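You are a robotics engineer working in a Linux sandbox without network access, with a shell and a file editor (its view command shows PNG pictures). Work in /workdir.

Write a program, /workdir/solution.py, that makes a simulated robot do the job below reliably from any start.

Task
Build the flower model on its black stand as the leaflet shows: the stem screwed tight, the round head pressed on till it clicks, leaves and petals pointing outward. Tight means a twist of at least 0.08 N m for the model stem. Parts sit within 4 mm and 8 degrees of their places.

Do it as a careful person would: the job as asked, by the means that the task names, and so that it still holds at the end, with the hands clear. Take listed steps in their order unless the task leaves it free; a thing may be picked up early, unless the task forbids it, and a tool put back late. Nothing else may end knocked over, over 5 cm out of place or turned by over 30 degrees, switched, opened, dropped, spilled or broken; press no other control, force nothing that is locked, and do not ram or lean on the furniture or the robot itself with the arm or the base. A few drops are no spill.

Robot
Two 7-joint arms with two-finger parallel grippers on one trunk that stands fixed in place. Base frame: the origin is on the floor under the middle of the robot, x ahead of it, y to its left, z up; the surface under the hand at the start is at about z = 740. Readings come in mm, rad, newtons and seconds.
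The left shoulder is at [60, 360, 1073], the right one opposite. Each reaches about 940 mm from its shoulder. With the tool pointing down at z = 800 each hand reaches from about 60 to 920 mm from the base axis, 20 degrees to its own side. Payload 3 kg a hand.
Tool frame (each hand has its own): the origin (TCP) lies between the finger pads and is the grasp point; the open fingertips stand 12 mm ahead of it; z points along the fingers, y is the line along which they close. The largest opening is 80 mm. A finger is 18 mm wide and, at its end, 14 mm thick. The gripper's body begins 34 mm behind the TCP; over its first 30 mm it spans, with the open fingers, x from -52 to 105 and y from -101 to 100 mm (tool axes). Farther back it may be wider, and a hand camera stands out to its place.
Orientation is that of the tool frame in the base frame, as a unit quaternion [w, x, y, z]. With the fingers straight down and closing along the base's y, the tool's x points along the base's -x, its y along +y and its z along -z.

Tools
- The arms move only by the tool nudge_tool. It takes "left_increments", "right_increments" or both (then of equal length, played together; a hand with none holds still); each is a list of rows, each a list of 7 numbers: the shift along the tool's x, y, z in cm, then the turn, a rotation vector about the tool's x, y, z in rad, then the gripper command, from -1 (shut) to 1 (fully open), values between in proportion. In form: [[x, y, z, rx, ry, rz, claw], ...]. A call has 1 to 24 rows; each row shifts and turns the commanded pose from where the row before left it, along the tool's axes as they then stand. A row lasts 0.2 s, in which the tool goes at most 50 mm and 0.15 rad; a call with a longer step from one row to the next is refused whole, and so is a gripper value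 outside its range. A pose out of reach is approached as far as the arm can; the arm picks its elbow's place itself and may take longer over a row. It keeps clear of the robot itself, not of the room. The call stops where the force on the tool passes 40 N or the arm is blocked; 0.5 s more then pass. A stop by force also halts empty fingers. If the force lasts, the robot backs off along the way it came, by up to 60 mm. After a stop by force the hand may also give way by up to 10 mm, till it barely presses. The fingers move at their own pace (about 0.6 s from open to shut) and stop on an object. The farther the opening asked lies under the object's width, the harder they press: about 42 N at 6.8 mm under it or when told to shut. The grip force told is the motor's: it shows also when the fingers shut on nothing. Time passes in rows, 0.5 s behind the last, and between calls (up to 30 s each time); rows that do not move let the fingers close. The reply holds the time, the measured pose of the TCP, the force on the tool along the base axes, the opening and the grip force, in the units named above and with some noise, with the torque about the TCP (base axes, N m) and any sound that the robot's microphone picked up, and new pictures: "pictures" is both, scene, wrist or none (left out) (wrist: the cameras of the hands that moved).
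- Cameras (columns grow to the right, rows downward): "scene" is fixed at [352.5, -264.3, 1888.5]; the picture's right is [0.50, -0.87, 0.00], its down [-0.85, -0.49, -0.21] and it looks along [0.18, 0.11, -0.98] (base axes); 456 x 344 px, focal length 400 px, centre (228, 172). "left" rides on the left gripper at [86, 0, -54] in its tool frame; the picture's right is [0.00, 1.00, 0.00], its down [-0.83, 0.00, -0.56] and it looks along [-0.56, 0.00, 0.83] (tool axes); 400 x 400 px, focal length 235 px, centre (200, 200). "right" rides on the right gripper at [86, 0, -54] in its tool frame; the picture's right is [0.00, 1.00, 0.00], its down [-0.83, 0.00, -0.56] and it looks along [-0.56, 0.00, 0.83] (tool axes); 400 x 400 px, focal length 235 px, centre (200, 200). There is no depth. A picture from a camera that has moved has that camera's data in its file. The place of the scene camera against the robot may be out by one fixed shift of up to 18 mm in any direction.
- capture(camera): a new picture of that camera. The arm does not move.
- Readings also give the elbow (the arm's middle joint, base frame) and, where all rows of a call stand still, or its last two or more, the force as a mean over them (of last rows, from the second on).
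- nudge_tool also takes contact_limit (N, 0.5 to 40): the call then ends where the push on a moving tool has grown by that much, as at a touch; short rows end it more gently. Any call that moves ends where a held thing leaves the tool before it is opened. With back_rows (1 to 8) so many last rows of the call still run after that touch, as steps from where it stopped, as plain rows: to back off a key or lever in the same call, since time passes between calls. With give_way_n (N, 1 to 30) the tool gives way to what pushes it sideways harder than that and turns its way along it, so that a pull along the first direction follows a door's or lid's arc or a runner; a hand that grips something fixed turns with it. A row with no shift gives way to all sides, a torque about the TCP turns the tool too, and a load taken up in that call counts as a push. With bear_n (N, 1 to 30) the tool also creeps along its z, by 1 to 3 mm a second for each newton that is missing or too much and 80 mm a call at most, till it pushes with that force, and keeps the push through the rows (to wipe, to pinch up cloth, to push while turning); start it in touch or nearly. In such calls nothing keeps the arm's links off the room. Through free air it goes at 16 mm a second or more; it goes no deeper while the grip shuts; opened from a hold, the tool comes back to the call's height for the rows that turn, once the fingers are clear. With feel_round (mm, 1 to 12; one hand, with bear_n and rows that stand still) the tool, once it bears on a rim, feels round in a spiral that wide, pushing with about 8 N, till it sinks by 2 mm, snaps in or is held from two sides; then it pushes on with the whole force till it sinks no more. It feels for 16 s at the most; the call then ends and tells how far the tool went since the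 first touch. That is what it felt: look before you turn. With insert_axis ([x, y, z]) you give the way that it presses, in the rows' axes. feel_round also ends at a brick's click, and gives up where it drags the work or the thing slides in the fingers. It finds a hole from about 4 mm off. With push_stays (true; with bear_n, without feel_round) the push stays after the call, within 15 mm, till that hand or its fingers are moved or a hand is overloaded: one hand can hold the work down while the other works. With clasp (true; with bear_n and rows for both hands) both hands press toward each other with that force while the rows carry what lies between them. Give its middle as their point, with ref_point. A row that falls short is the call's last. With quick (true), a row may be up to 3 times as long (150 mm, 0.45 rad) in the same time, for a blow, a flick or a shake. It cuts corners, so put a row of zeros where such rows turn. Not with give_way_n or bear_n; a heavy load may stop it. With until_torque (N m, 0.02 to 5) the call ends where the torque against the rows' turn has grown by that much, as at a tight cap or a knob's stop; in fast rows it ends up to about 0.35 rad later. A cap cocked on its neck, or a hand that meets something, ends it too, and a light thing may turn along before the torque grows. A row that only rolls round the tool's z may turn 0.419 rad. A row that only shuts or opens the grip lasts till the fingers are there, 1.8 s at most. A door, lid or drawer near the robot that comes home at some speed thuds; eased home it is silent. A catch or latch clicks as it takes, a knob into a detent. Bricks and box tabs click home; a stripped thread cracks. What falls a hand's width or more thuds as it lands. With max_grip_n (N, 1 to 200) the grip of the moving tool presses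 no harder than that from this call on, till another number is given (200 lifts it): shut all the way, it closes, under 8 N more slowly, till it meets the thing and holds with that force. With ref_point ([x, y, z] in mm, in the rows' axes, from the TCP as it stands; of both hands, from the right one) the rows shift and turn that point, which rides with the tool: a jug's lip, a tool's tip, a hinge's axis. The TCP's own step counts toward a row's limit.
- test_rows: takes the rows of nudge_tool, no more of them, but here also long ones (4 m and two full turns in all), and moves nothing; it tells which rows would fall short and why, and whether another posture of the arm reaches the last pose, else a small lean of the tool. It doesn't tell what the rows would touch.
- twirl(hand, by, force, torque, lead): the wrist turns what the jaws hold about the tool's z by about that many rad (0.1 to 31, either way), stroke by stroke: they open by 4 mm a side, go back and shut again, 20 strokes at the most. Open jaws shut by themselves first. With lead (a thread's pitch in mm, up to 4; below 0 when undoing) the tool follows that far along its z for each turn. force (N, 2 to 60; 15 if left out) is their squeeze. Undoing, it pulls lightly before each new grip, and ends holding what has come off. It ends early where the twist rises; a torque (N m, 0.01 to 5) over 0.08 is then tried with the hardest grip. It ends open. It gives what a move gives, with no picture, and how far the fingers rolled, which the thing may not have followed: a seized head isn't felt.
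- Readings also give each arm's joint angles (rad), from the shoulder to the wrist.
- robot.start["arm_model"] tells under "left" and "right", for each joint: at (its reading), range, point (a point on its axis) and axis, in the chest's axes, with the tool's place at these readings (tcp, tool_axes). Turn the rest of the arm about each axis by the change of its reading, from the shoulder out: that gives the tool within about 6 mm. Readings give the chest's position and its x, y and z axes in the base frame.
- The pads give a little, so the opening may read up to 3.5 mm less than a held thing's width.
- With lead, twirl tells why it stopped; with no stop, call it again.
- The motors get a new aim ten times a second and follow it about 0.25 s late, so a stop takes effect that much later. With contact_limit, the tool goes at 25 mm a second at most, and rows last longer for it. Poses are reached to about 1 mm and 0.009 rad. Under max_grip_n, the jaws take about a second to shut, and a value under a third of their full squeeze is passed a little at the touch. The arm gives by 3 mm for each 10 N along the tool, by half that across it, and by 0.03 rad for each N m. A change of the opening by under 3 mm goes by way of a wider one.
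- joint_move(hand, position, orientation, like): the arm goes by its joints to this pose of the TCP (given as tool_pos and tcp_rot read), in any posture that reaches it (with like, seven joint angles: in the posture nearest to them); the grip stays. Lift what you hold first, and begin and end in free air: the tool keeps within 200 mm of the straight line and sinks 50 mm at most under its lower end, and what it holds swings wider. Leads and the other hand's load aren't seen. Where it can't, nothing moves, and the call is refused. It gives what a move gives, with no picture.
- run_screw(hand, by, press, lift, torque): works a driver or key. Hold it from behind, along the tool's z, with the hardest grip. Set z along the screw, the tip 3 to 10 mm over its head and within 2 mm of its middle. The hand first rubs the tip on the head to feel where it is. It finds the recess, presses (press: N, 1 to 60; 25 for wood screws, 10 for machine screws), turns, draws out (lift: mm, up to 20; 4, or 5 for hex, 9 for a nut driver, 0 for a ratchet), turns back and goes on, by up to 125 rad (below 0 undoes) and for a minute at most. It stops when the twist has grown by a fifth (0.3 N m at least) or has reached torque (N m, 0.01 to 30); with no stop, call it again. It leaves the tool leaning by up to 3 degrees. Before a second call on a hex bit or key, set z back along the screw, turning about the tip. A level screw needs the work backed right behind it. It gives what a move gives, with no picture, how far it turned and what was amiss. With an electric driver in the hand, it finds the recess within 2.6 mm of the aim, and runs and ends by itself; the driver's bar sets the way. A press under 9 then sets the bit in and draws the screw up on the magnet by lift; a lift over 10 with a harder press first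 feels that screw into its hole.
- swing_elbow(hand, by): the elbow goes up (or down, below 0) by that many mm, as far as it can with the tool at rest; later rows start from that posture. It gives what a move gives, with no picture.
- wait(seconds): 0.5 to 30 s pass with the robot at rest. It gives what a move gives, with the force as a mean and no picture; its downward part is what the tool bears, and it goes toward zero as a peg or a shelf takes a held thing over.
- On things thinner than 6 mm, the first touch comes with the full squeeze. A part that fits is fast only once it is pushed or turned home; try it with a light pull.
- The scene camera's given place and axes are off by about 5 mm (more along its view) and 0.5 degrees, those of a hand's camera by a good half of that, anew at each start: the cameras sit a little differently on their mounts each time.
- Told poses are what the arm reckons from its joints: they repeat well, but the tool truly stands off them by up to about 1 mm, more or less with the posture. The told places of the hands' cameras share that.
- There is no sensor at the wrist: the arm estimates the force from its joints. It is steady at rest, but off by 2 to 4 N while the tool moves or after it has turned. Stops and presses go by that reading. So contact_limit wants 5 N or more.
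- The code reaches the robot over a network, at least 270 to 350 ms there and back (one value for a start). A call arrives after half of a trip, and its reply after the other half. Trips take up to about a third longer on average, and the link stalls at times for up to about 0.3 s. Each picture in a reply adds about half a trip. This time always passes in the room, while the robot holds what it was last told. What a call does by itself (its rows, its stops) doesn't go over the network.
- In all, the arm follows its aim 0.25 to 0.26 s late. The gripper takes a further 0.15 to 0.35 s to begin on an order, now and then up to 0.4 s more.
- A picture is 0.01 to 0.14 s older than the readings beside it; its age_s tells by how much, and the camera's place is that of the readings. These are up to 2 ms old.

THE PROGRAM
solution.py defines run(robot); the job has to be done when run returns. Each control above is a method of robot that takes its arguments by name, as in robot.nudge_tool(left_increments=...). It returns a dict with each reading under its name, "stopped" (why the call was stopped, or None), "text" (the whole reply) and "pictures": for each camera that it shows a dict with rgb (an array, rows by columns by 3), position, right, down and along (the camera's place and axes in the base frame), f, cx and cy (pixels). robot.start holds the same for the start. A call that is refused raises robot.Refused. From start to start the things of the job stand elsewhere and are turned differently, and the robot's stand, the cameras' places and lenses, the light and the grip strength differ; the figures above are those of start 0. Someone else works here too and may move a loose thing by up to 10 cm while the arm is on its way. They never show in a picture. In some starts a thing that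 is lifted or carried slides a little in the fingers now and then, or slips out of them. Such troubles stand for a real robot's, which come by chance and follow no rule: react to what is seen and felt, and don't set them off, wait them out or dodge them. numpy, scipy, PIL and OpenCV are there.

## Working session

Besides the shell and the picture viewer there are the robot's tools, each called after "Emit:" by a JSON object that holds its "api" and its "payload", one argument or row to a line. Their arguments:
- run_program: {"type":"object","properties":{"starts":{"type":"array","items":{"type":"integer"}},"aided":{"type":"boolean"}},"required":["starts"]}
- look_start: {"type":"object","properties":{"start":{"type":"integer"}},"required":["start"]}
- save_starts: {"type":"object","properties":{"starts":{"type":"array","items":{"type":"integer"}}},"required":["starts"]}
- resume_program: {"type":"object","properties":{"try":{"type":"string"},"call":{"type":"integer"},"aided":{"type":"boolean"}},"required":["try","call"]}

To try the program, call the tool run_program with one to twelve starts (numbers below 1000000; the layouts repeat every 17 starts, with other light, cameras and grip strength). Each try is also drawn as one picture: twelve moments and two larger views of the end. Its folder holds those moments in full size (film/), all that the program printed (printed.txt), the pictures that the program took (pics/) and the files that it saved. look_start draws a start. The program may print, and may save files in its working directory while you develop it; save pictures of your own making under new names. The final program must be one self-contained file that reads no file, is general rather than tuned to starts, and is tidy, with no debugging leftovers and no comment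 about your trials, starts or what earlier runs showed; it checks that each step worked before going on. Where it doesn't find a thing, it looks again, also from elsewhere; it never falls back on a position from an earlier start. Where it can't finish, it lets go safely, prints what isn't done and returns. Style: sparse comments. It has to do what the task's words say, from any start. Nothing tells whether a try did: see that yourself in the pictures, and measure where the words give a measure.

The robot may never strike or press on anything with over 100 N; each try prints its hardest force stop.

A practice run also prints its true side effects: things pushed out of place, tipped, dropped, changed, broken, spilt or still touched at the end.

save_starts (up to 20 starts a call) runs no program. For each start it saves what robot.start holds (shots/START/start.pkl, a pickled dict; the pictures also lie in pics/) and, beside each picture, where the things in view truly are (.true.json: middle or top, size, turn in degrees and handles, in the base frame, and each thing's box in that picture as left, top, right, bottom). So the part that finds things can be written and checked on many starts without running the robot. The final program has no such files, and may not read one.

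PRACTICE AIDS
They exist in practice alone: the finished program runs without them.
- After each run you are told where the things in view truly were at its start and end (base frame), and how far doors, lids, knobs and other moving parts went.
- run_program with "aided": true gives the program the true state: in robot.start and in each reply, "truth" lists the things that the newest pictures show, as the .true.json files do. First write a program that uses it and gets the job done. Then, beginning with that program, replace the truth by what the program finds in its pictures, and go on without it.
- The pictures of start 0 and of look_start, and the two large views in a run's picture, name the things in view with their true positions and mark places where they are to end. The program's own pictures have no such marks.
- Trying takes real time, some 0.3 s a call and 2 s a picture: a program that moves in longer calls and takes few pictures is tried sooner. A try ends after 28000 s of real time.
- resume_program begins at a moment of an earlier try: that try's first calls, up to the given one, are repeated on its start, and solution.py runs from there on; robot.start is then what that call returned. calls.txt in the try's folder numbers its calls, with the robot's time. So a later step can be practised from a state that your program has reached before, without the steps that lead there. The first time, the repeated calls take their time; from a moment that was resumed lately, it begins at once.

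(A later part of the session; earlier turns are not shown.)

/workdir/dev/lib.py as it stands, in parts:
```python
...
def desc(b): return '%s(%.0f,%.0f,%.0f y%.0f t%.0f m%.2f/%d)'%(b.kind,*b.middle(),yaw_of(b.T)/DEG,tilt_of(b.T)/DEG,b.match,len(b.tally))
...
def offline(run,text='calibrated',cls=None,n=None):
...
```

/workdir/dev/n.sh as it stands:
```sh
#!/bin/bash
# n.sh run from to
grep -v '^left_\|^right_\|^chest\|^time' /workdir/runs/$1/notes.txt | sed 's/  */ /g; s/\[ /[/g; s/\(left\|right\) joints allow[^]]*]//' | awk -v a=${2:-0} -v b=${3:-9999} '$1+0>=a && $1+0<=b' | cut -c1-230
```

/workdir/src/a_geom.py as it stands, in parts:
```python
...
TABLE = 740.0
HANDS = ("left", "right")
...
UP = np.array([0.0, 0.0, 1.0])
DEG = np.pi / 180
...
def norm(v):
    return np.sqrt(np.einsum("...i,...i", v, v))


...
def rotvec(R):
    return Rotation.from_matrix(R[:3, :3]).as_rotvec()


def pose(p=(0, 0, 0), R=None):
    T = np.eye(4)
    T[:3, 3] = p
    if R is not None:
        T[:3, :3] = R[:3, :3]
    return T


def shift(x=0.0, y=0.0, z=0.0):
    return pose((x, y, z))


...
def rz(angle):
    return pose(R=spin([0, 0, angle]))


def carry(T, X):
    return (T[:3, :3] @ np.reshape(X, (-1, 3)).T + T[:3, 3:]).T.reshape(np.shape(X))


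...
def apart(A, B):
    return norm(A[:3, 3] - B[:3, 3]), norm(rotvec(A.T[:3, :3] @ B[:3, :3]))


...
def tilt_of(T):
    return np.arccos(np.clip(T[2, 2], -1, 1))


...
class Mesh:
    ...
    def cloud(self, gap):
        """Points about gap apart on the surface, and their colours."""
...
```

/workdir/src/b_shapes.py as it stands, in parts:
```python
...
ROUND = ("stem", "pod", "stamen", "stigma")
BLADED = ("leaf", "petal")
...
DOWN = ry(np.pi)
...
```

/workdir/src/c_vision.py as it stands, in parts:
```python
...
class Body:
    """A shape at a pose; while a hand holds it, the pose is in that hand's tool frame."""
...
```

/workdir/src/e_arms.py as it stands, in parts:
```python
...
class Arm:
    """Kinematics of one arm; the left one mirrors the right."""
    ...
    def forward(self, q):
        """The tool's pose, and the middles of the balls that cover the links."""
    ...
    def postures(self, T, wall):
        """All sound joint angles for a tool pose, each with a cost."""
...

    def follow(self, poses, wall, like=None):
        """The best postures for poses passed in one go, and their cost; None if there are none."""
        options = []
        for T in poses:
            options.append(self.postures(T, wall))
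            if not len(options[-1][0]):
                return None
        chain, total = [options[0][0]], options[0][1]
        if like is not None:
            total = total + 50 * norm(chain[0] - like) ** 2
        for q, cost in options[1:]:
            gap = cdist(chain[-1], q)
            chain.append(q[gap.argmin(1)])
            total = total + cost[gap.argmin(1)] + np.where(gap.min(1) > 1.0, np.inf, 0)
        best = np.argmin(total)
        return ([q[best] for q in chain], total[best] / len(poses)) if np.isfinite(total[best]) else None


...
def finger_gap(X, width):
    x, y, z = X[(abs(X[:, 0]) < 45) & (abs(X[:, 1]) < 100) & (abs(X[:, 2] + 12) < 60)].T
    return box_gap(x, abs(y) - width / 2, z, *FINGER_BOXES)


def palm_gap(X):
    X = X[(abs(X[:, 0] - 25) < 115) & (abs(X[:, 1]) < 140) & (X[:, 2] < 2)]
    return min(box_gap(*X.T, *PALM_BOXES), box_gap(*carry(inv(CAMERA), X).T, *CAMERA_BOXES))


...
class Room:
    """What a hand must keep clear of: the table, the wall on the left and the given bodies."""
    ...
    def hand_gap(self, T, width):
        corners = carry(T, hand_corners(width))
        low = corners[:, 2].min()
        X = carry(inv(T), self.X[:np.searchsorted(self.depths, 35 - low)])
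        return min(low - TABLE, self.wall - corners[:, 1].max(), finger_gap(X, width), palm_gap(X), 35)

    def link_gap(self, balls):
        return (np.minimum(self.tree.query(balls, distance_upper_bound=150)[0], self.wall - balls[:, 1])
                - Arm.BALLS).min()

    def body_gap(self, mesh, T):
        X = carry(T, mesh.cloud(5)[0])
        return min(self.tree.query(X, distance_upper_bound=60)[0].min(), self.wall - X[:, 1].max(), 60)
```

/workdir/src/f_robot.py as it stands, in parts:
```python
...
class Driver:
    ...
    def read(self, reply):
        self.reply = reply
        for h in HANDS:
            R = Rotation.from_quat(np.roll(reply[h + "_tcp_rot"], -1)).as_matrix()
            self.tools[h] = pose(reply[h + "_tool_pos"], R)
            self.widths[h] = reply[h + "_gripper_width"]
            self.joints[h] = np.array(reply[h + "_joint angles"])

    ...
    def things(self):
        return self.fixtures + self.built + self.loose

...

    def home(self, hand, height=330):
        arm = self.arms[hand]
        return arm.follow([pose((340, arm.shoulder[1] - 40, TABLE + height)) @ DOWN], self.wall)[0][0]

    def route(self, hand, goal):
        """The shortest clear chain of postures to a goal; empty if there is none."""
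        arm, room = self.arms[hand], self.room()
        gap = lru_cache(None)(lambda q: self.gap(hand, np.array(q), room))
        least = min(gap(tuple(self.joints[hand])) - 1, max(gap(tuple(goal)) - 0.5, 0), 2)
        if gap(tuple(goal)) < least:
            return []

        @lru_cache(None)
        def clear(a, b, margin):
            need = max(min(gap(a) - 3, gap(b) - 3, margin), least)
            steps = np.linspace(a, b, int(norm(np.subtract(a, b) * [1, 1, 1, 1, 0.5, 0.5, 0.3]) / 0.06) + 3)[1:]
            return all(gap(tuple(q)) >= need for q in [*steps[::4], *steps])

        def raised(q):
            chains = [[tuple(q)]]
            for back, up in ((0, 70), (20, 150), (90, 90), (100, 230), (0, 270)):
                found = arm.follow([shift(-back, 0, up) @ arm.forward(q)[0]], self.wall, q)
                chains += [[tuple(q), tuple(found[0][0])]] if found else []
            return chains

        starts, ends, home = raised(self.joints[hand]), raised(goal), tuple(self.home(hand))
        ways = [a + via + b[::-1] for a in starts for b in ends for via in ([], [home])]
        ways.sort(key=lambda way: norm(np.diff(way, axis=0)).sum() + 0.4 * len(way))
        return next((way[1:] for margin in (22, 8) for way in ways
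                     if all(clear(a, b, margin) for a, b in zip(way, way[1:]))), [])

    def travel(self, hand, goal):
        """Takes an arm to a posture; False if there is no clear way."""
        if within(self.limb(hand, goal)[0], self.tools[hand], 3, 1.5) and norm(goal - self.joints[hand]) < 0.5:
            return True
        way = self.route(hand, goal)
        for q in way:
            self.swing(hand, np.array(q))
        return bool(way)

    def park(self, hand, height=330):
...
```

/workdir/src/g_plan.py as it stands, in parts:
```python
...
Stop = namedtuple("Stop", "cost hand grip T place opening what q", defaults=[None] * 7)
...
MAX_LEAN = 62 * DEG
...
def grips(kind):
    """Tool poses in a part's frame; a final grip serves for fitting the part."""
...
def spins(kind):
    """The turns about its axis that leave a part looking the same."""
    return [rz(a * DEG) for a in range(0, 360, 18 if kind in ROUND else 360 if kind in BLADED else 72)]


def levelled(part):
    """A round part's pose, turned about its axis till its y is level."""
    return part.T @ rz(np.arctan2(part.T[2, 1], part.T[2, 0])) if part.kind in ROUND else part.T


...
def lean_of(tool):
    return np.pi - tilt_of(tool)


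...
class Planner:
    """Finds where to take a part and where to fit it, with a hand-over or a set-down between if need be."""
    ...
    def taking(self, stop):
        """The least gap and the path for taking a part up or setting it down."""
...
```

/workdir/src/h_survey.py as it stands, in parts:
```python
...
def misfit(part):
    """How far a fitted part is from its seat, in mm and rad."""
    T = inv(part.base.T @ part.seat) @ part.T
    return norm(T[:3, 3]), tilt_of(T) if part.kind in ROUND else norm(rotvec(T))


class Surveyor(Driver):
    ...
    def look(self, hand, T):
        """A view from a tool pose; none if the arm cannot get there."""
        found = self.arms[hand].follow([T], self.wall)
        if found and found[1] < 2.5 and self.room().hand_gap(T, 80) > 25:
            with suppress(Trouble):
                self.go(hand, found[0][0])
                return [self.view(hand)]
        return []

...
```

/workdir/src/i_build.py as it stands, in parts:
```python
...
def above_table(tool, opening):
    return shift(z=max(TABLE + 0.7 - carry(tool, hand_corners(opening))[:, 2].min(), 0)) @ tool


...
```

View /workdir/tmp/a.png

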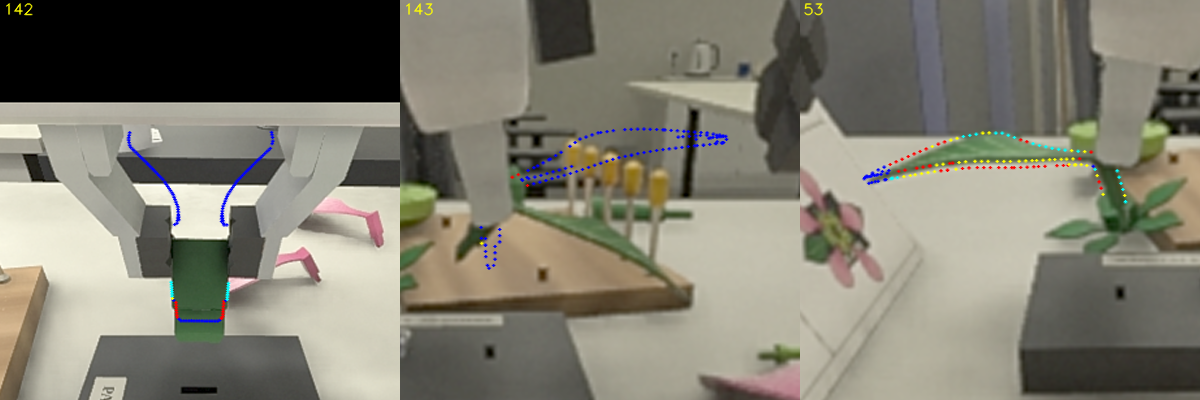

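```bash
cd /workdir && export OMP_NUM_THREADS=1 OPENBLAS_NUM_THREADS=1; cat > dev/slips.py <<'E'
exec(open('/workdir/dev/lib.py').read())
import glob
tot=0
for run in sorted(sum([glob.glob('/workdir/runs/%s*'%a) for a in sys.argv[1:]],[])):
    if not os.path.exists(run+'/states.pkl'): continue
    tot+=1
    L=pickle.load(open(run+'/log.pkl','rb')); S=pickle.load(open(run+'/states.pkl','rb'))
    for i,(n,k,r) in enumerate(L):
        if not isinstance(r,str) and 'left the tool' in (r.get('stopped') or ''):
            h='left' if 'left hand' in r['stopped'] else 'right'
            pl=[s for s in S if s[0]<=i and s[1].startswith('PLAN')][-1]; kind=pl[1].split()[1]
            j=max(j for j in range(i) if L[j][1].get('max_grip_n')==8)
            tr=[s for s in S if s[0]>=i][0]; rs=[s for s in S if s[0]>i and s[1].startswith('resurvey')][:1]
            old=[np.array(b[1])[:3,3] for b in tr[2]['loose'] if b[0]==kind]
            new=[Body(b[0],np.array(b[1])) for s in rs for b in s[2]['loose'] if b[0]==kind and all(norm(np.array(b[1])[:3,3]-o)>10 for o in old)]
            print(run[-11:],i,n[:5],kind,'from',np.round(L[j][2][h+'_tool_pos']),'at',np.round(r[h+'_tool_pos']),'dt %.1f'%(r['time']-L[j][2]['time']),[desc(b) for b in new],'stand',np.round(np.array(tr[2]['built'][0][1])[:2,3]))
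print(tot)
E
python3 dev/slips.py 007 009 010 012; cat src/d_find.py
```

```text
# ---------------------------------------------------------------- finding things

HUES = {(GREEN,): ("leaf", "sepal", "stem", "pod"), (PINK,): ("petal",), (LIME,): ("head",),
        (YELLOW,): ("stamen",), (PURPLE, LIME): ("stigma",)}
FLAT = spread([8, 8, 0.2], [0.05, 0.05, 8])
BENCH = np.array([(200, -780), (1100, 620)])


def find_slabs(views, kinds, others=()):
    """Finds the stand or the boards on a map of the table that is pieced together from the views."""
    cell, dark = 4, "stand" in kinds
    xs, ys = [np.arange(low, high, cell) for low, high in BENCH.T]
    X = grid(xs, ys, [TABLE + 19]).reshape(len(xs), len(ys), 3)
    total, number = 0, 1e-3
    for view in views:
        rgb = view.rgb()
        vote = np.clip((82 - rgb.max(2)) / 20, -1, 1) if dark else 2 * likeness(WOOD, rgb) - 1
        shown = ~view.cover(view.hands() + list(others), 6) & ~view.mask(GREEN, LIME, PINK, YELLOW)
        uv = view.project(X)
        weight = sample(np.float32(shown), uv) * view.inside(uv)
        total, number = total + weight * sample(vote, uv), number + weight
    chart, found = np.float32(total / number), []
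    half = np.mean([SHAPES[kind].V.max(0)[:2] for kind in kinds], 0)
    n = int(norm(half) / cell) + 7
    P = grid(np.arange(-n, n + 1), np.arange(-n, n + 1), [0]).reshape(2 * n + 1, -1, 3) * cell
    for _ in kinds:
        peaks = []
        for yaw in np.arange(0, 360, 4) * DEG:
            local = carry(rz(-yaw), P)[..., :2]
            out = (abs(local) - half).max(2)
            label = (abs(local - [0, -46]) < [50, 8]).all(2)
            zones = (out < 0, 1), (abs(out - 12) < 9, -1), (label, -0.2 * dark)
            score = cv2.matchTemplate(chart, np.float32(sum(w * zone / zone.sum() for zone, w in zones)), cv2.TM_CCORR)
            i, j = np.unravel_index(score.argmax(), score.shape)
            peaks.append((score[i, j], pose((xs[i + n], ys[j + n], TABLE)) @ rz(yaw)))
        score, T = max(peaks, key=FIRST)
        if score > 0.7:
            turned = max([peak for peak in peaks if not within(peak[1], T, np.inf, 135)], key=FIRST)[1]
            tries = [Body(kind, P) for kind in kinds for P in (T, turned)[:1 + dark]]
            for body in tries:
                fit({body: FLAT}, views, others, (14, 9, 5, 3, 2), wobble=1.5)
            found.append(max(tries, key=lambda b: b.match))
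            chart[(abs(carry(inv(found[-1].T), X)[..., :2]) < half + 8).all(2)] = -1
    return found


def find_leaflet(views):
    """The leaflet is known by the five small flowers printed on it."""
    charts = []
    for view in views:
        pink = np.uint8(view.mask(PINK) & ~view.cover(view.hands(), 8))
        large = cv2.dilate(cv2.erode(pink, disc(10)), disc(30))
        charts.append(np.sqrt(cv2.GaussianBlur(np.float32(pink > large), (0, 0), 11)))
    best = np.array([880.0, -100, 0])
    for step, n in (((10, 10, 0.07), (20, 36, 4)), ((2, 2, 0.01), (6, 6, 8))):
        tries = best + grid(*[np.arange(-k, k + 1) * s for s, k in zip(step, n)])
        flat = np.exp(1j * tries[:, 2:]) * (PRINTED_FLOWERS[:, :2] @ [1, 1j]) + tries[:, :2] @ [[1], [1j]]
        X = np.stack([flat.real, flat.imag, 0 * flat.real + PRINTED_FLOWERS[:, 2] + TABLE], -1)
        pink = sum(sample(chart, uv) * view.inside(uv) for view, chart in zip(views, charts) for uv in [view.project(X)])
        score = np.sqrt(pink).mean(1)
        best = tries[score.argmax()]
    if score.max() < 0.4:
        return []
    leaflet = Body("leaflet", pose((*best[:2], TABLE)) @ rz(best[2]))
    fit({leaflet: FLAT}, views, reaches=(9, 6, 4, 3), wobble=1.5)
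    return [leaflet]


def find_wall(views):
    """The wall runs a little beyond the table's left edge, where the picture turns darker."""
    ys = np.arange(440.0, BENCH[1, 1])
    X = grid(np.arange(380, 900, 5), ys, [TABLE]).reshape(-1, len(ys), 3)
    total, number = 0, 20
    for view in views:
        uv = view.project(X)
        light = np.log(sample(view.rgb(), uv).max(2) + 4)
        shown = view.inside(uv) & (sample(np.float32(view.cover(view.hands(), 6)), uv) == 0)
        shown = shown[:, :-6] & shown[:, 6:]
        total = total + (np.clip(light[:, :-6] - light[:, 6:], 0, 0.2) * shown).sum(0)
        number = number + shown.sum(0)
    drop = total / number
    return ys[3 + np.argmax(drop > 0.85 * drop.max())] + 22


def hues_of(kind):
    return next(hues for hues, kinds in HUES.items() if kind in kinds)


@lru_cache(None)
def painted(kind, gap):
    """Points on the coloured surface of a part."""
    X, colours = SHAPES[kind].cloud(gap)
    return X[np.isin(colours, hues_of(kind))]


def grounded(mesh, T):
    return shift(z=-carry(T, mesh.V)[:, 2].min()) @ T


@lru_cache(None)
def rests(kind):
    """The ways a part can stand or lie on a level surface at height 0."""
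    mesh = SHAPES[kind]
    weight, hull, downs = mesh.cloud(2)[0].mean(0), ConvexHull(mesh.V), [-UP]
    for plane in sorted(hull.equations, key=lambda e: -(e[:3] @ weight + e[3])):
        down = plane[:3]
        foot = weight - down * (down @ weight + plane[3])
        if kind not in BLADED:
            down = np.array([np.hypot(*down[:2]), 0, down[2]])
        if (hull.equations @ np.r_[foot, 1]).max() < 0.6 and max(down @ d for d in downs) < np.cos(22 * DEG):
            downs.append(down)
    turns = [align(down + [1e-6, 0, 0], -UP) @ pose(-mesh.middle) for down in downs]
    return [grounded(mesh, T) for T in turns]


def leanings(kind):
    """Poses of a part that lies with one side up on something."""
    turns = [ry(22 * DEG) @ rz(side * DEG) @ rest for rest in rests(kind) for side in range(0, 360, 60)]
    return rests(kind) + [grounded(SHAPES[kind], T) for T in turns]


def guesses(view, chart, box, kinds, poses, floor):
    """Of the poses, turned and shifted, those whose silhouettes best cover a blob; chart is 1 on it and -1 off it."""
    spot = view.ground(box[:2] + box[2:] / 2, floor + 15)
    scale = carry(inv(view.camera()), spot)[2] / view.f / (2.2 if kinds[0] not in ROUND else 1.5)
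    corner, size = box[:2] - 45 / scale, np.int32(box[2:] * scale) + 90
    piece = cv2.warpAffine(chart, np.c_[np.eye(2), -corner] * scale, size.tolist(), borderValue=-0.15)
    found = []
    for kind in kinds:
        X = painted(kind, 2)
        for rest in poses(kind):
            upright, turned = abs(rest[2, 2]) > 0.99 and kind not in BLADED, []
            for yaw in np.arange(0, 72 if upright else 360, 12) * DEG:
                T = pose((*spot[:2], floor)) @ rz(yaw) @ rest
                middle = view.ground(box[:2] + box[2:] / 2, carry(T, X.mean(0))[2])
                T = pose(middle - carry(T, X.mean(0))) @ T
                uv = view.project(carry(T, X))
                cells = np.int32((uv - uv.min(0)) * scale + 1.5)
                if (cells.max(0) + 2 <= size).all():
                    shape = np.zeros(cells.max(0)[::-1] + 2, np.float32)
                    shape[cells[:, 1], cells[:, 0]] = 1
                    _, score, _, at = cv2.minMaxLoc(cv2.matchTemplate(piece, shape, cv2.TM_CCORR))
                    moved = view.ground(view.project(middle) + corner + np.add(at, 1) / scale - uv.min(0), middle[2])
                    if score > 0.15 * shape.sum():
                        turned.append((score, yaw, Body(kind, pose(moved - middle) @ T)))
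            turned.sort(key=FIRST, reverse=True)
            found += turned[:1] + [t for t in turned if abs(wrap(t[1] - turned[0][1])) > 1.5][:1]
    found.sort(key=FIRST, reverse=True)
    return [body for score, _, body in found[:30] if score > 0.5 * found[0][0]]


def coloured(body, view, others=()):
    """The shares of a body's points that have its colour in a view, and that the view should show."""
    Xc = carry(inv(view.camera()) @ body.at(view.tools), painted(body.kind, 3))
    uv = view.pixels(Xc)
    shown = view.inside(uv) & (Xc[:, 2] > 20)
    for other in others:
        if other is not body and shown.any():
            shown &= Drawn(other, view).nearest(uv)[0] > Xc[:, 2] - 2
    u, v = np.int32(uv[shown].T + 0.5)
    return np.array([view.mask(*hues_of(body.kind))[v, u].sum() / len(uv), shown.mean()])


def dial(head, views):
    """Turns the head about its axis till its slots and holes lie on the dark spots."""
    slots = [carry(T, [(0, y, 0) for y in (-5, 0, 5)]) for T in PETAL_SLOTS]
    spots = np.vstack(slots + [T[:3, 3] for T in STAMEN_HOLES])
    turns = [head.T @ rz(a) for a in np.arange(-36, 36, 2) * DEG]
    light = 0
    for view in views:
        rgb = sample(view.rgb(), view.project(np.array([carry(T, spots) for T in turns])))
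        light = light + np.where(rgb[..., 1] > 1.3 * rgb[..., 2], rgb[..., 1], np.median(rgb[..., 1])).sum(1)
    head.T = turns[np.argmin(light)]


def point(stamen, views):
    """Swings a lying stamen about its yellow end till its stalk lies on the pale line."""
    end, spots = pose(carry(stamen.T, 58 * UP)), grid([0], [0, -5, 5], range(-6, 44, 4)).reshape(3, -1, 3)
    turns = [end @ rz(a) @ inv(end) @ stamen.T for a in np.arange(0, 360, 3) * DEG]
    ridge = 0
    for view in views:
        blue = np.log(sample(view.rgb(), view.project(np.array([carry(T, spots) for T in turns])))[..., 2] + 4)
        ridge = ridge + np.clip(blue[:, 0] - blue[:, 1:].max(1), 0, 0.15).sum(1)
    stamen.T = turns[np.argmax(ridge)]


def sink(body, first, views):
    """Slides a body along a view's ray to where all views see most of its colour; tells how much each sees."""
    ray = body.middle() - first.camera()[:3, 3]
    tries = [Body(body.kind, pose(ray / ray[2] * dz) @ body.T) for dz in (0, 5, -5, 10, -10, 16, -16, 22, -22, 30)]
    fill = np.array([[coloured(b, view) for view in views] for b in tries])
    best = np.argmax(fill[..., 0].sum(1) - 0.015 * np.arange(len(tries)))
    body.T = tries[best].T
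    return fill[best]


def settle(body, first, views, others):
    """Refines a guess from one view against all the views that show it."""
    about = pose(body.mesh.middle) @ pose(R=body.T[:3, :3].T)
    if body.kind == "stamen" and tilt_of(body.T) > 1:
        point(body, views)
    fit({body: spread([8, 8, 0.7], 3 if body.kind == "stamen" else 12, about)}, [first], others, (6, 4, 3), 0)
    if body.match < 0.3:
        return
    views = [v for v, (share, _) in zip(views, sink(body, first, views)) if v is first or share > 0.3]
    fit({body: spread([6, 6, 3], 10, about)}, views, others, (6, 4, 3))
    if body.kind == "head":
        dial(body, views)
    fit({body: spread(2, 5, about)}, views, others, (3, 2))


def find_blobs(views, hues, hidden):
    """Patches of a colour, the best seen first: view, mask of all, mask of the one, its box and its place."""
    blobs = []
    for view in views:
        mask = np.uint8(view.mask(*hues) & ~hidden[view])
        rim = cv2.dilate(np.uint8(hidden[view]), disc(2), borderValue=1) > 0
        n, labels, stats, middles = cv2.connectedComponentsWithStats(mask)
        for i in range(1, n):
            spot = view.ground(middles[i], TABLE + 20)
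            depth = carry(inv(view.camera()), spot)[2]
            if stats[i, 4] * (depth / view.f) ** 2 > 90 and (np.clip(spot[:2], *BENCH) == spot[:2]).all():
                blob = labels == i
                if cv2.erode(np.uint8(blob), disc(3)).any():
                    blobs.append((depth + 5 * (blob & rim).sum(), view, mask, blob, stats[i, :4], spot))
    return [blob[1:] for blob in sorted(blobs, key=FIRST)]


def find_parts(views, known, wanted, poses, least):
    """Explains the blobs that the known bodies leave by parts of the wanted kinds that match at least so well."""
    hidden = {view: view.cover(view.hands() + [b for b in known if b.kind not in SLABS], 4) for view in views}
    slabs, found = [b for b in known if b.kind in SLABS], []
    for hues, kinds in HUES.items():
        kinds = [kind for kind in kinds if kind in wanted]
        for view, mask, blob, box, spot in find_blobs(views, hues, hidden) if kinds else []:
            near = [v for v in views if v is view or v.inside(v.project(spot))]
            under = [b.mesh.V[4, 2] for b in slabs if (abs(carry(inv(b.T), spot)) < b.mesh.V.max(0))[:2].all()]
            while (blob & ~hidden[view]).sum() > 0.12 * blob.sum():
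                around = [b for b in known + found if norm(b.middle() - spot) < 260]
                chart = np.float32(np.where(hidden[view] | (mask > blob), -0.15, np.where(blob, 1, -1)))
                tries = guesses(view, chart, box, kinds, poses, TABLE + max(under, default=0))
                tries.sort(key=lambda b: sink(b, view, near).sum(0) @ [-1, 0.4] * len(painted(b.kind, 3)))
                for body in tries[:7]:
                    settle(body, view, near, around)
                    if body.match > 0.9 and body.kind in BLADED and len(body.tally) > 1:
                        break
                best = max(tries, key=Body.merit, default=None)
                if (not best or best.match < least or not (view.cover([best], 1) & blob & ~hidden[view]).any()
                        or sum(coloured(best, v, around + v.hands()) for v in near) @ [1, -0.5] < 0):
                    break
                found.append(best)
                for other in views:
                    hidden[other] |= other.cover([best])
    return found

Traceback (most recent call last):
  File "/workdir/dev/slips.py", line 12, in <module>
    j=max(j for j in range(i) if L[j][1].get('max_grip_n')==8)
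ValueError: max() iterable argument is empty
```

```bash
cd /workdir && export OMP_NUM_THREADS=1 OPENBLAS_NUM_THREADS=1; sed -i "s/j=max(j for j in range(i) if L\[j\]\[1\].get('max_grip_n')==8)/j=max([j for j in range(i) if L[j][1].get('max_grip_n',99)<=10] or [i])/" dev/slips.py; python3 dev/slips.py 007 009 010 012; sed -n '/^class Mesh/,$p' src/a_geom.py | head -70; sed -n '/^class Body/,/^class Drawn/p' src/c_vision.py
```

```text
009_start36 243 joint head from [ 763. -597.  839.] at [ 763. -597.  839.] dt 0.0 ['head(763,-616,768 y-3 t1 m0.00/0)'] stand [781. -18.]
010_start51 46 nudge petal from [774.  19. 767.] at [774.  19. 767.] dt 0.0 ['petal(395,-215,743 y60 t37 m0.00/0)'] stand [610. -90.]
010_start56 388 joint petal from [424.  -7. 769.] at [ 518. -126. 1063.] dt 9.6 ['petal(492,-123,742 y171 t38 m0.00/0)'] stand [ 638. -133.]
012_start72 51 joint leaf from [477. -71. 770.] at [556. -68. 880.] dt 8.3 ['leaf(451,-66,741 y167 t28 m0.00/0)'] stand [695. -11.]
012_start72 222 joint head from [ 683. -568.  788.] at [713. -57. 954.] dt 6.9 ['head(725,-471,786 y63 t0 m0.00/0)'] stand [695. -12.]
012_start74 391 joint head from [ 826. -469.  805.] at [ 783. -167.  964.] dt 7.2 ['head(874,-307,767 y33 t1 m0.00/0)'] stand [ 783. -168.]
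012_start80 358 nudge petal from [470. 166. 770.] at [470. 166. 819.] dt 5.2 ['petal(449,182,742 y144 t37 m0.00/0)'] stand [591. -52.]
012_start84 531 nudge leaf from [ 496. -140.  774.] at [ 496. -140.  780.] dt 2.1 ['leaf(548,-174,764 y-58 t161 m0.00/0)'] stand [521. -21.]
26
class Mesh:
    """Triangles in pieces of (vertices, faces, colour), with the edges between them."""

    def __init__(self, *pieces):
        self.pieces = pieces
        first = np.cumsum([0] + [len(p[0]) for p in pieces])
        self.V = np.vstack([p[0] for p in pieces])
        self.F = np.vstack([np.array(p[1]) + n for p, n in zip(pieces, first)])
        self.piece = np.concatenate([[i] * len(p[1]) for i, p in enumerate(pieces)])
        self.colour = np.array([p[2] for p in pieces])[self.piece]
        owner = {(f[k], f[(k + 1) % 3]): i for i, f in enumerate(self.F.tolist()) for k in range(3)}
        self.E = np.array(list(owner))
        self.sides = np.array([(i, owner.get((b, a), -1)) for (a, b), i in owner.items()])
        self.middle = (self.V.min(0) + self.V.max(0)) / 2
        self.radius = norm(self.V - self.middle).max()
        self.clouds = {}

    def cloud(self, gap):
        """Points about gap apart on the surface, and their colours."""
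        if gap not in self.clouds:
            rng = np.random.default_rng(0)
            tri = self.V[self.F]
            area = norm(np.cross(tri[:, 1] - tri[:, 0], tri[:, 2] - tri[:, 0]))
            face = rng.choice(len(area), int(4 * area.sum() / gap ** 2) + 20, p=area / area.sum())
            X = np.einsum("nk,nkd->nd", rng.dirichlet([1, 1, 1], len(face)), tri[face])
            keep = np.unique(np.round(X / gap), axis=0, return_index=True)[1]
            self.clouds[gap] = X[keep], self.colour[face[keep]]
        return self.clouds[gap]


def loft(rings, colour):
    """A closed skin over rings that run anticlockwise about the way they follow each other."""
    rings = np.array(rings, float)
    m, n = rings.shape[:2]
    faces = []
    for j in range(n):
        k = (j + 1) % n
        for i in range(0, (m - 1) * n, n):
            faces += [(i + j, i + k, i + n + k), (i + j, i + n + k, i + n + j)]
        faces += [(m * n, k, j), (m * n + 1, (m - 1) * n + j, (m - 1) * n + k)]
    return np.vstack([rings.reshape(-1, 3), rings[0].mean(0), rings[-1].mean(0)]), faces, colour


def circle(r, z, n=20):
    a = np.arange(n) * 2 * np.pi / n
    r = r * (1 + (np.pi / n) ** 2 / 3)
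    return np.stack([r * np.cos(a), r * np.sin(a), z + 0 * a], 1)


def oblong(x0, x1, y0, y1, z):
    return np.array([[x1, y0, z], [x1, y1, z], [x0, y1, z], [x0, y0, z]], float)


def lathe(profile, colour, n=20):
    return loft([circle(r, z, n) for r, z in profile], colour)


def block(profile, colour):
    return loft([oblong(-x, x, -y, y, z) for x, y, z in profile], colour)


def patch(ring, colour):
    return ring, [(0, i, i + 1) for i in range(1, len(ring) - 1)], colour


def blade(stations, thickness, colour):
    """A cupped sheet; a station is the midrib's x and z, the half width and the rim's lift."""
    s = np.array(stations, float)
    rib = np.stack([s[:, 0], 0 * s[:, 0], s[:, 1]], 1)
    normal = np.cross(unit(np.gradient(rib, axis=0)), [0, 1, 0])
class Body:
    """A shape at a pose; while a hand holds it, the pose is in that hand's tool frame."""

    def __init__(self, kind, T, mesh=None, hand=None):
        self.kind, self.T, self.hand = kind, T, hand
        self.mesh = mesh or SHAPES[kind]
        self.match = 0.0
        self.seen = 0
        self.tally = {}
        self.base = self.seat = self.grip = None

    def at(self, tools):
        return tools[self.hand] @ self.T if self.hand else self.T

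    def middle(self):
        return carry(self.T, self.mesh.middle)

    def merit(self):
        return self.seen * self.match ** 3


def likeness(colour, rgb):
    """How much white-balanced pixels look like a colour: about 1 on it and 0 off it."""
    log = np.log(rgb + 4)
    a, b = log[..., 0] - log[..., 1], log[..., 2] - log[..., 1]
    if colour in (BLACK, HOLE):
        return -log[..., 1] / 0.6
    if colour == WHITE:
        return log[..., 1] / 0.6
    if colour == GREEN:
        m = np.minimum(-a / 0.4, (b - 2 * a + 0.1) / 0.5 + 8 * np.maximum(3.95 - log[..., 1], 0))
    elif colour == LIME:
        m = np.minimum(np.minimum(-b / 0.7, (0.12 - a) / 0.28), (2 * a - b + 0.25) / 0.5)
    elif colour == PINK:
        m = np.minimum((a + b) / 0.32, a / 0.2)
    elif colour == PURPLE:
        m = np.minimum(a / 0.45, (b + 0.05) / 0.35)
    elif colour == YELLOW:
        m = np.minimum((-b - 0.35) / 0.6, (a + 0.1) / 0.3)
    elif colour == WOOD:
        m = np.minimum(np.minimum(a / 0.2, -b / 0.28), (b + 1.1) / 0.4)
    else:
        m = np.minimum(1.2 - np.hypot(a, b) / 0.35, (log[..., 1] - 3.6) / 0.7)
    return np.clip(m, 0, 1)


class Lens:
    """What is learnt of one camera: its colour gains and how it truly sits on its mount."""

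    def __init__(self):
        self.gain = np.ones(3, np.float32)
        self.T = np.eye(4)

    def balance(self, views):
        """Sets the gains so that the table comes out mid grey."""
        log = np.log(np.vstack([v.raw[10:260:4, ::4].reshape(-1, 3) for v in views]) + 1.0)
        table = (norm(log[:, ::2] - log[:, 1:2]) < 0.4) & (log[:, 1] > np.percentile(log[:, 1], 35))
        self.gain = np.float32(130 / np.exp(np.median(log[table], 0)))


class View:
    """A picture from a hand's camera, with both hands as they stood."""

    def __init__(self, picture, lens, tools, widths, hand, held=()):
        self.raw, self.lens, self.tools, self.widths = picture["rgb"], lens, dict(tools), dict(widths)
        self.hand, self.held = hand, list(held)
        self.f, self.centre = picture["f"], np.array([picture["cx"], picture["cy"]]) - 0.5
        self.size = np.array(self.raw.shape[1::-1])
        self.T = np.eye(4)
        self.masks = {}

    def camera(self):
        return self.tools[self.hand] @ CAMERA @ self.lens.T @ self.T

    def rgb(self):
        return cv2.GaussianBlur(self.raw.astype(np.float32), (0, 0), 0.55) * self.lens.gain

    def pixels(self, Xc):
        return Xc[..., :2] / np.maximum(Xc[..., 2:], 1) * self.f + self.centre

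    def project(self, X):
        return self.pixels(carry(inv(self.camera()), X))

    def inside(self, uv, margin=0):
        return ((uv >= margin) & (uv <= self.size - 1 - margin)).all(-1)

    def hands(self):
        return self.held + [Body("hand", T, mesh, h) for h in HANDS for mesh, T in hand_shapes(self.widths[h])]

    def ground(self, uv, z):
        """Where a pixel's ray meets a height."""
        T = self.camera()
        ray = T[:3, :3] @ np.r_[(uv - self.centre) / self.f, 1]
        return T[:3, 3] + ray * (z - T[2, 3]) / min(ray[2], -1e-3)

    def cover(self, bodies, grow=3):
        mask = np.zeros(self.raw.shape[:2], np.uint8)
        for body in bodies:
            for corners in np.int32(Drawn(body, self).tri * 4):
                cv2.fillConvexPoly(mask, corners, 1, shift=2)
        return (cv2.dilate if grow > 0 else cv2.erode)(mask, disc(abs(grow))) > 0

    def mask(self, *colours):
        if colours not in self.masks:
            rgb = self.rgb()
            like = np.max([likeness(colour, rgb) for colour in colours], 0)
            sure = (like > 0.5) & (np.ptp(cv2.blur(rgb, (3, 3)), axis=2) > 9)
            self.masks[colours] = cv2.dilate(np.uint8(sure), disc(1)) > 0
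        return self.masks[colours]


def disc(radius):
    return cv2.getStructuringElement(cv2.MORPH_ELLIPSE, (2 * radius + 1,) * 2)


def sample(image, uv):
    flat = uv.reshape(-1, 2).astype(np.float32)
    rows = np.vstack([flat, np.zeros((-len(flat) % 1024 + 1024, 2), np.float32)]).reshape(-1, 1024, 2)
    out = cv2.remap(image, rows, None, cv2.INTER_LINEAR, borderMode=cv2.BORDER_REPLICATE)
    return out.reshape((-1,) + image.shape[2:])[:len(flat)].reshape(uv.shape[:-1] + image.shape[2:])


class Drawn:
```

```bash
cd /workdir && export OMP_NUM_THREADS=1 OPENBLAS_NUM_THREADS=1; cat > tmp/q1.py <<'E'
exec(open('/workdir/dev/lib.py').read())
d=offline('012_start78',cls=Builder,text='TROUBLE')
p=[b for b in d.loose if b.kind=='stem'][0]; lf=d.fixtures[0]
print(carry(inv(lf.T)@p.T,[(0,0,0),(0,0,108)]))
room=Room([b for b in d.things() if b is not p],d.wall); out=[]
place=levelled(p); X0=carry(place,p.mesh.cloud(2)[0])
for g in grips('stem'):
  for yaw in (0,-.25,.25,-.5,.5,-.75,.75,-1,1):
    askew = pose(place[:3, 3]) @ rz(yaw) @ pose(-place[:3, 3]) @ place
    for a in range(0,360,9):
        S=rz(a*DEG); T = pose((place @ S @ g.T)[:3, 3], askew @ S @ g.T)
        if lean_of(T)>MAX_LEAN: continue
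        X=carry(inv(T),X0)
        for w in np.arange(g.width+4,80,2):
            T2=above_table(T,w+.5)
            if finger_gap(carry(inv(T2),X0),w)>1.9: break
        gap=room.hand_gap(shift(z=.5)@T2,w)
        if gap>0.3:
            f=d.arms['right'].follow([T@shift(z=-60),T],d.wall)
            if f: out.append((round(abs(yaw)+(T2[2,3]-T[2,3])/8,2),'z%.0f'%g.T[2,3],'yaw',yaw,'spin',a,'lean',round(lean_of(T)/DEG),'w',w,'raise %.1f'%(T2[2,3]-T[2,3]),'gap %.1f'%min(finger_gap(carry(inv(T2),room.X),w),palm_gap(carry(inv(T2),room.X))),'c %.1f'%f[1]))
for o in sorted(out)[:25]: print(*o)
d=offline('012_start81',cls=Builder,text='TROUBLE')
p=[b for b in d.loose if b.kind=='sepal'][0]; room=Room([b for b in d.things() if b is not p],d.wall); print(p.T)
P=Planner(d,[p])
for g in grips('sepal')[3:]:
    for S in spins('sepal'):
        T=p.T@S@g.T
        if lean_of(T)<25*DEG:
            s=Stop(0,'right',g,T,p.T@S,36,p); gap,path=P.taking(s); X=carry(inv(T)@s.place,p.mesh.cloud(3)[0])
            print(round(lean_of(T)/DEG),T[:2,0].round(1),'gap %.1f hand %.1f own %.1f'%(gap,room.hand_gap(T,36),finger_gap(X,36)),[ (f:=d.arms[h].follow(path,d.wall)) and round(f[1],1) for h in HANDS],[len(d.arms['right'].postures(x,d.wall)[0]) for x in path])
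E
python3 tmp/q1.py
```

```text
[[ -27.96 -185.48   12.94]
 [ -16.12  -78.33    6.35]]
1.0 z2 yaw -1 spin 0 lean 32 w 79.6 raise 0.0 gap 6.6 c 0.4
1.0 z7 yaw -1 spin 0 lean 2 w 69.6 raise 0.0 gap 4.5 c 0.0
1.01 z7 yaw -0.75 spin 351 lean 9 w 47.6 raise 2.1 gap 1.8 c 0.0
1.03 z2 yaw -0.75 spin 9 lean 33 w 47.6 raise 2.3 gap -0.1 c 0.5
1.27 z26 yaw -0.75 spin 351 lean 28 w 54 raise 4.1 gap 0.6 c 0.1
1.27 z26 yaw -0.75 spin 351 lean 28 w 54 raise 4.1 gap 0.6 c 0.5
1.27 z29 yaw -0.75 spin 351 lean 15 w 56 raise 4.2 gap 1.2 c 0.0
1.27 z29 yaw -0.75 spin 351 lean 15 w 56 raise 4.2 gap 1.2 c 0.5
1.42 z2 yaw -1 spin 9 lean 33 w 61.6 raise 3.3 gap 3.1 c 0.7
1.45 z7 yaw -1 spin 9 lean 9 w 67.6 raise 3.6 gap 2.8 c 0.0
1.45 z7 yaw -1 spin 351 lean 9 w 67.6 raise 3.6 gap 7.6 c 0.0
1.5 z2 yaw -0.75 spin 18 lean 36 w 35.6 raise 6.0 gap 1.2 c 0.6
1.59 z2 yaw -1 spin 351 lean 33 w 79.6 raise 4.7 gap 4.3 c 0.2
1.7 z45 yaw -1 spin 351 lean 23 w 72 raise 5.6 gap 2.5 c 0.1
1.74 z48 yaw -1 spin 351 lean 9 w 78 raise 5.9 gap 0.3 c 0.0
1.74 z7 yaw -0.75 spin 342 lean 18 w 49.6 raise 7.9 gap 0.3 c 0.2
1.74 z7 yaw -0.75 spin 342 lean 18 w 49.6 raise 7.9 gap 2.2 c 0.1
1.75 z26 yaw -1 spin 351 lean 28 w 78 raise 6.0 gap 2.4 c 0.0
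1.75 z26 yaw -1 spin 351 lean 28 w 78 raise 6.0 gap 3.1 c 0.1
1.76 z30 yaw -1 spin 351 lean 10 w 68 raise 6.1 gap 2.9 c 0.0
1.82 z2 yaw -1 spin 18 lean 36 w 39.6 raise 6.6 gap 3.4 c 0.9
1.94 z48 yaw -0.75 spin 342 lean 18 w 50 raise 9.5 gap 2.3 c 0.1
1.95 z7 yaw 1 spin 342 lean 18 w 47.6 raise 7.6 gap 5.7 c 0.1
1.95 z7 yaw 1 spin 342 lean 18 w 47.6 raise 7.6 gap 5.7 c 0.1
1.99 z7 yaw -1 spin 18 lean 18 w 49.6 raise 7.9 gap 2.0 c 0.0
[[   0.02   -0.91    0.41  817.99]
 [   1.      0.05    0.06 -152.  ]
 [  -0.07    0.4     0.91  755.41]
 [   0.      0.      0.      1.  ]]
24 [ 0.7 -0.6] gap 1.2 hand 10.3 own 0.6 [None, None] [0, 0, 0]
24 [0.8 0.5] gap 1.2 hand 3.3 own 0.6 [None, None] [0, 0, 0]
24 [-0.3  1. ] gap -1.2 hand -1.2 own 0.6 [None, None] [0, 0, 0]
24 [-0.9  0. ] gap 1.2 hand 10.3 own 0.6 [None, None] [0, 0, 0]
24 [-0.3 -0.9] gap -1.4 hand -1.4 own 0.6 [None, None] [0, 0, 0]
22 [-0.6  0.8] gap 1.5 hand 8.5 own 0.8 [None, None] [0, 0, 0]
10 [-1.  -0.3] gap 1.5 hand 10.3 own 0.8 [None, None] [0, 0, 0]
22 [ 0.6 -0.8] gap 1.5 hand 8.5 own 0.8 [None, None] [0, 0, 0]
10 [1.  0.3] gap 1.5 hand 10.3 own 0.8 [None, None] [0, 0, 0]
13 [ 0.9 -0.3] gap 1.1 hand 10.4 own 0.5 [None, None] [0, 0, 0]
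17 [0.6 0.8] gap 1.1 hand 12.1 own 0.5 [None, None] [0, 0, 0]
13 [-0.9  0.3] gap 1.1 hand 10.4 own 0.5 [None, None] [0, 0, 0]
17 [-0.6 -0.8] gap 1.1 hand 12.1 own 0.5 [None, None] [0, 0, 0]
```

```bash
cd /workdir && cp -r src old/src3 && python3 - <<'E'
import re
def sub(f,a,b,n=1):
    s=open('src/'+f).read(); assert a in s,(f,a); open('src/'+f,'w').write(s.replace(a,b) if n==0 else s.replace(a,b,n))
# arms
sub('e_arms.py','''    def follow(self, poses, wall, like=None):
        """The best postures for poses passed in one go, and their cost; None if there are none."""''','''    def follow(self, poses, room, like=None):
        """The best postures for poses passed in one go with the links clear, and their cost; None if there are none."""''')
sub('e_arms.py','options.append(self.postures(T, wall))','options.append(self.postures(T, room.wall))')
sub('e_arms.py','''        best = np.argmin(total)
        return ([q[best] for q in chain], total[best] / len(poses)) if np.isfinite(total[best]) else None
''','''        for best in np.argsort(total)[:np.isfinite(total).sum()][:40:3]:
            if all(room.link_gap(self.forward(q[best])[1]) > 6 for q in chain):
                return [q[best] for q in chain], total[best] / len(poses)
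        return None
''')
sub('e_arms.py','''        return (np.minimum(self.tree.query(balls, distance_upper_bound=150)[0], self.wall - balls[:, 1])
                - Arm.BALLS).min()
''','''        gaps = np.minimum(self.tree.query(balls, distance_upper_bound=150)[0] - 12, self.wall - balls[:, 1])
        return (gaps - Arm.BALLS)[:-2].min()
''')
sub('e_arms.py','[0].min(), self.wall - X[:, 1].max(), 60)','[0].min() - 4, self.wall - X[:, 1].max(), 56)')
# driver
s=open('src/f_robot.py').read()
a=s.index('    def home('); b=s.index('    def travel(')
s=s[:a]+'''    def home(self, hand, height=330):
        arm = self.arms[hand]
        return arm.follow([pose((340, arm.shoulder[1] - 40, TABLE + height)) @ DOWN], Room([], self.wall))[0][0]

    def route(self, hand, goal):
        """The shortest clear chain of postures to a goal; empty if there is none."""
        arm, room, ends = self.arms[hand], self.room(), (tuple(self.joints[hand]), tuple(goal))
        gap = lru_cache(None)(lambda q: self.gap(hand, np.array(q), room))
        tool = lru_cache(None)(lambda q: arm.forward(np.array(q))[0])
        if gap(ends[1]) < 0:
            return []

        def span(a, b):
            return apart(tool(a), tool(b))[0] + 120 * abs(np.subtract(a, b)).max()

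        @lru_cache(None)
        def clear(a, b, margin):
            middle = tuple(np.add(a, b) / 2)
            if gap(middle) < min(margin, *[gap(end) - 2 + margin * span(middle, end) / 200 for end in ends]):
                return False
            return span(a, b) < max(1.5 * gap(middle), 8) or clear(a, middle, margin) and clear(middle, b, margin)

        def exits(q):
            T, chains = tool(q), [[q]]
            for steps in ([(0, 0, 70)], [(-20, 0, 150)], [(-90, 0, 90)], [(-100, 0, 230)], [(0, 0, 270)],
                          [-90 * T[:3, 2]], [-90 * T[:3, 2], 170 * UP - 130 * T[:3, 2]]):
                found = arm.follow([pose(step) @ T for step in steps], room, q)
                chains += [[q, *map(tuple, found[0])]] if found else []
            return chains

        def length(way):
            # a blade may swing down in the fingers, so it is carried well over what stands about
            low = sum(max(TABLE + 260 - min(tool(a)[2, 3], tool(b)[2, 3]), 0) * norm((tool(a) - tool(b))[:2, 3])
                      for a, b in zip(way, way[1:]) if hand in self.held and self.held[hand].kind in BLADED)
            return norm(np.diff(way, axis=0)).sum() + 0.4 * len(way) + low / 1e4

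        ways = [a + via + b[::-1] for a, b, via in product(*map(exits, ends), ([], [tuple(self.home(hand))]))]
        ways.sort(key=length)
        return next((way[1:] for margin in (22, 8) for way in ways
                     if all(clear(a, b, margin) for a, b in zip(way, way[1:]))), [])

'''+s[b:]
open('src/f_robot.py','w').write(s)
sub('h_survey.py','''        found = self.arms[hand].follow([T], self.wall)
        if found and found[1] < 2.5 and self.room().hand_gap(T, 80) > 25:''','''        room = self.room()
        found = self.arms[hand].follow([T], room)
        if found and found[1] < 2.5 and room.hand_gap(T, 80) > 25:''')
sub('h_survey.py','tilt_of(T) if part.kind in ROUND else norm(rotvec(T))','norm(rotvec(T)) if part.kind in BLADED else tilt_of(T)')
E
sed -n 1,60p src/a_geom.py; cat dev/dry.py; dev/n.sh 012_start83 136 180 | grep -v seated
```

```text
"""Builds the flower model. Units: mm, rad, N; poses are 4 x 4 matrices in the base frame."""
from collections import Counter, namedtuple
from contextlib import suppress
from functools import lru_cache
from operator import itemgetter

import cv2
import numpy as np
from numpy.linalg import inv
from scipy.linalg import block_diag
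from scipy.spatial import ConvexHull, cKDTree
from scipy.spatial.distance import cdist
from scipy.spatial.transform import Rotation

TABLE = 740.0
HANDS = ("left", "right")
OTHER = {"left": "right", "right": "left"}
UP = np.array([0.0, 0.0, 1.0])
DEG = np.pi / 180
FIRST = itemgetter(0)


# ---------------------------------------------------------------- geometry

def norm(v):
    return np.sqrt(np.einsum("...i,...i", v, v))


def unit(v):
    v = np.asarray(v, float)
    return v / np.maximum(norm(v), 1e-9)[..., None]


def wrap(angle, period=2 * np.pi):
    return (angle + period / 2) % period - period / 2


def spin(w):
    return cv2.Rodrigues(np.array(w, float))[0]


def rotvec(R):
    return Rotation.from_matrix(R[:3, :3]).as_rotvec()


def pose(p=(0, 0, 0), R=None):
    T = np.eye(4)
    T[:3, 3] = p
    if R is not None:
        T[:3, :3] = R[:3, :3]
    return T


def shift(x=0.0, y=0.0, z=0.0):
    return pose((x, y, z))


def rx(angle):
    return pose(R=spin([angle, 0, 0]))

import sys; sys.path.insert(0,'dev')
from lib import *
def dry(d,name,full=False):
    out=[]; n=0; t0=time.time()
    while d.open_steps():
        kind,on,seats=d.open_steps()[0]; base=next(b for b in d.built if b.kind==on)
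        t=time.time(); st=d.choose([]); n+=1; seat=seats[0]
        if not st or n>6: out.append('%s NO PLAN %s'%(kind,[desc(b)[:-9] for b in d.loose if b.kind==kind]))
        else:
            if full or len(st)>2 or not st[-1].what or max(map(COST,st))>3: out.append('%s %s%s'%(st[0].what.kind[:4],','.join('%s%.1f/%d'%(s.hand[0],s.cost,lean_of(s.T)/DEG) for s in st),'' if st[-1].what else ' LAY'))
            d.loose.remove(st[0].what)
            if not st[-1].what: d.loose.append(Body(st[0].what.kind,st[-1].place)); continue
            seat=st[-1].what[1]
        b=Body(kind,base.T@seat@ry(2.5*DEG*(kind in BLADED))); b.base,b.seat=base,seat; d.built.append(b); n=0
    print(name,'%.0fs'%(time.time()-t0),' | '.join(out),flush=True)
if __name__=='__main__':
    for r in sys.argv[1:]: dry(offline(r,cls=Builder),r)
136 328s TROUBLE the right hand does not hold the part as it should
176 389s resurvey [('stamen', 544.0, -418.0, 787.0, 0, 0.83), ('stigma', 379.0, -436.0, 747.0, 86, 0.91), ('sepal', 747.0, -311.0, 752.0, 12, 0.86)]
176 389s PLAN sepal [('right', 1.2, 12), ('right', 0.0, 0)] 
178 396s look 0.99 1.00 390 393 [0.29 -0.93 -0.31 0.15 0.11 0.11]
180 399s look 0.90 0.90 417 425 [-0.03 0.11 0.63 0. -0.09 0.01]
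```

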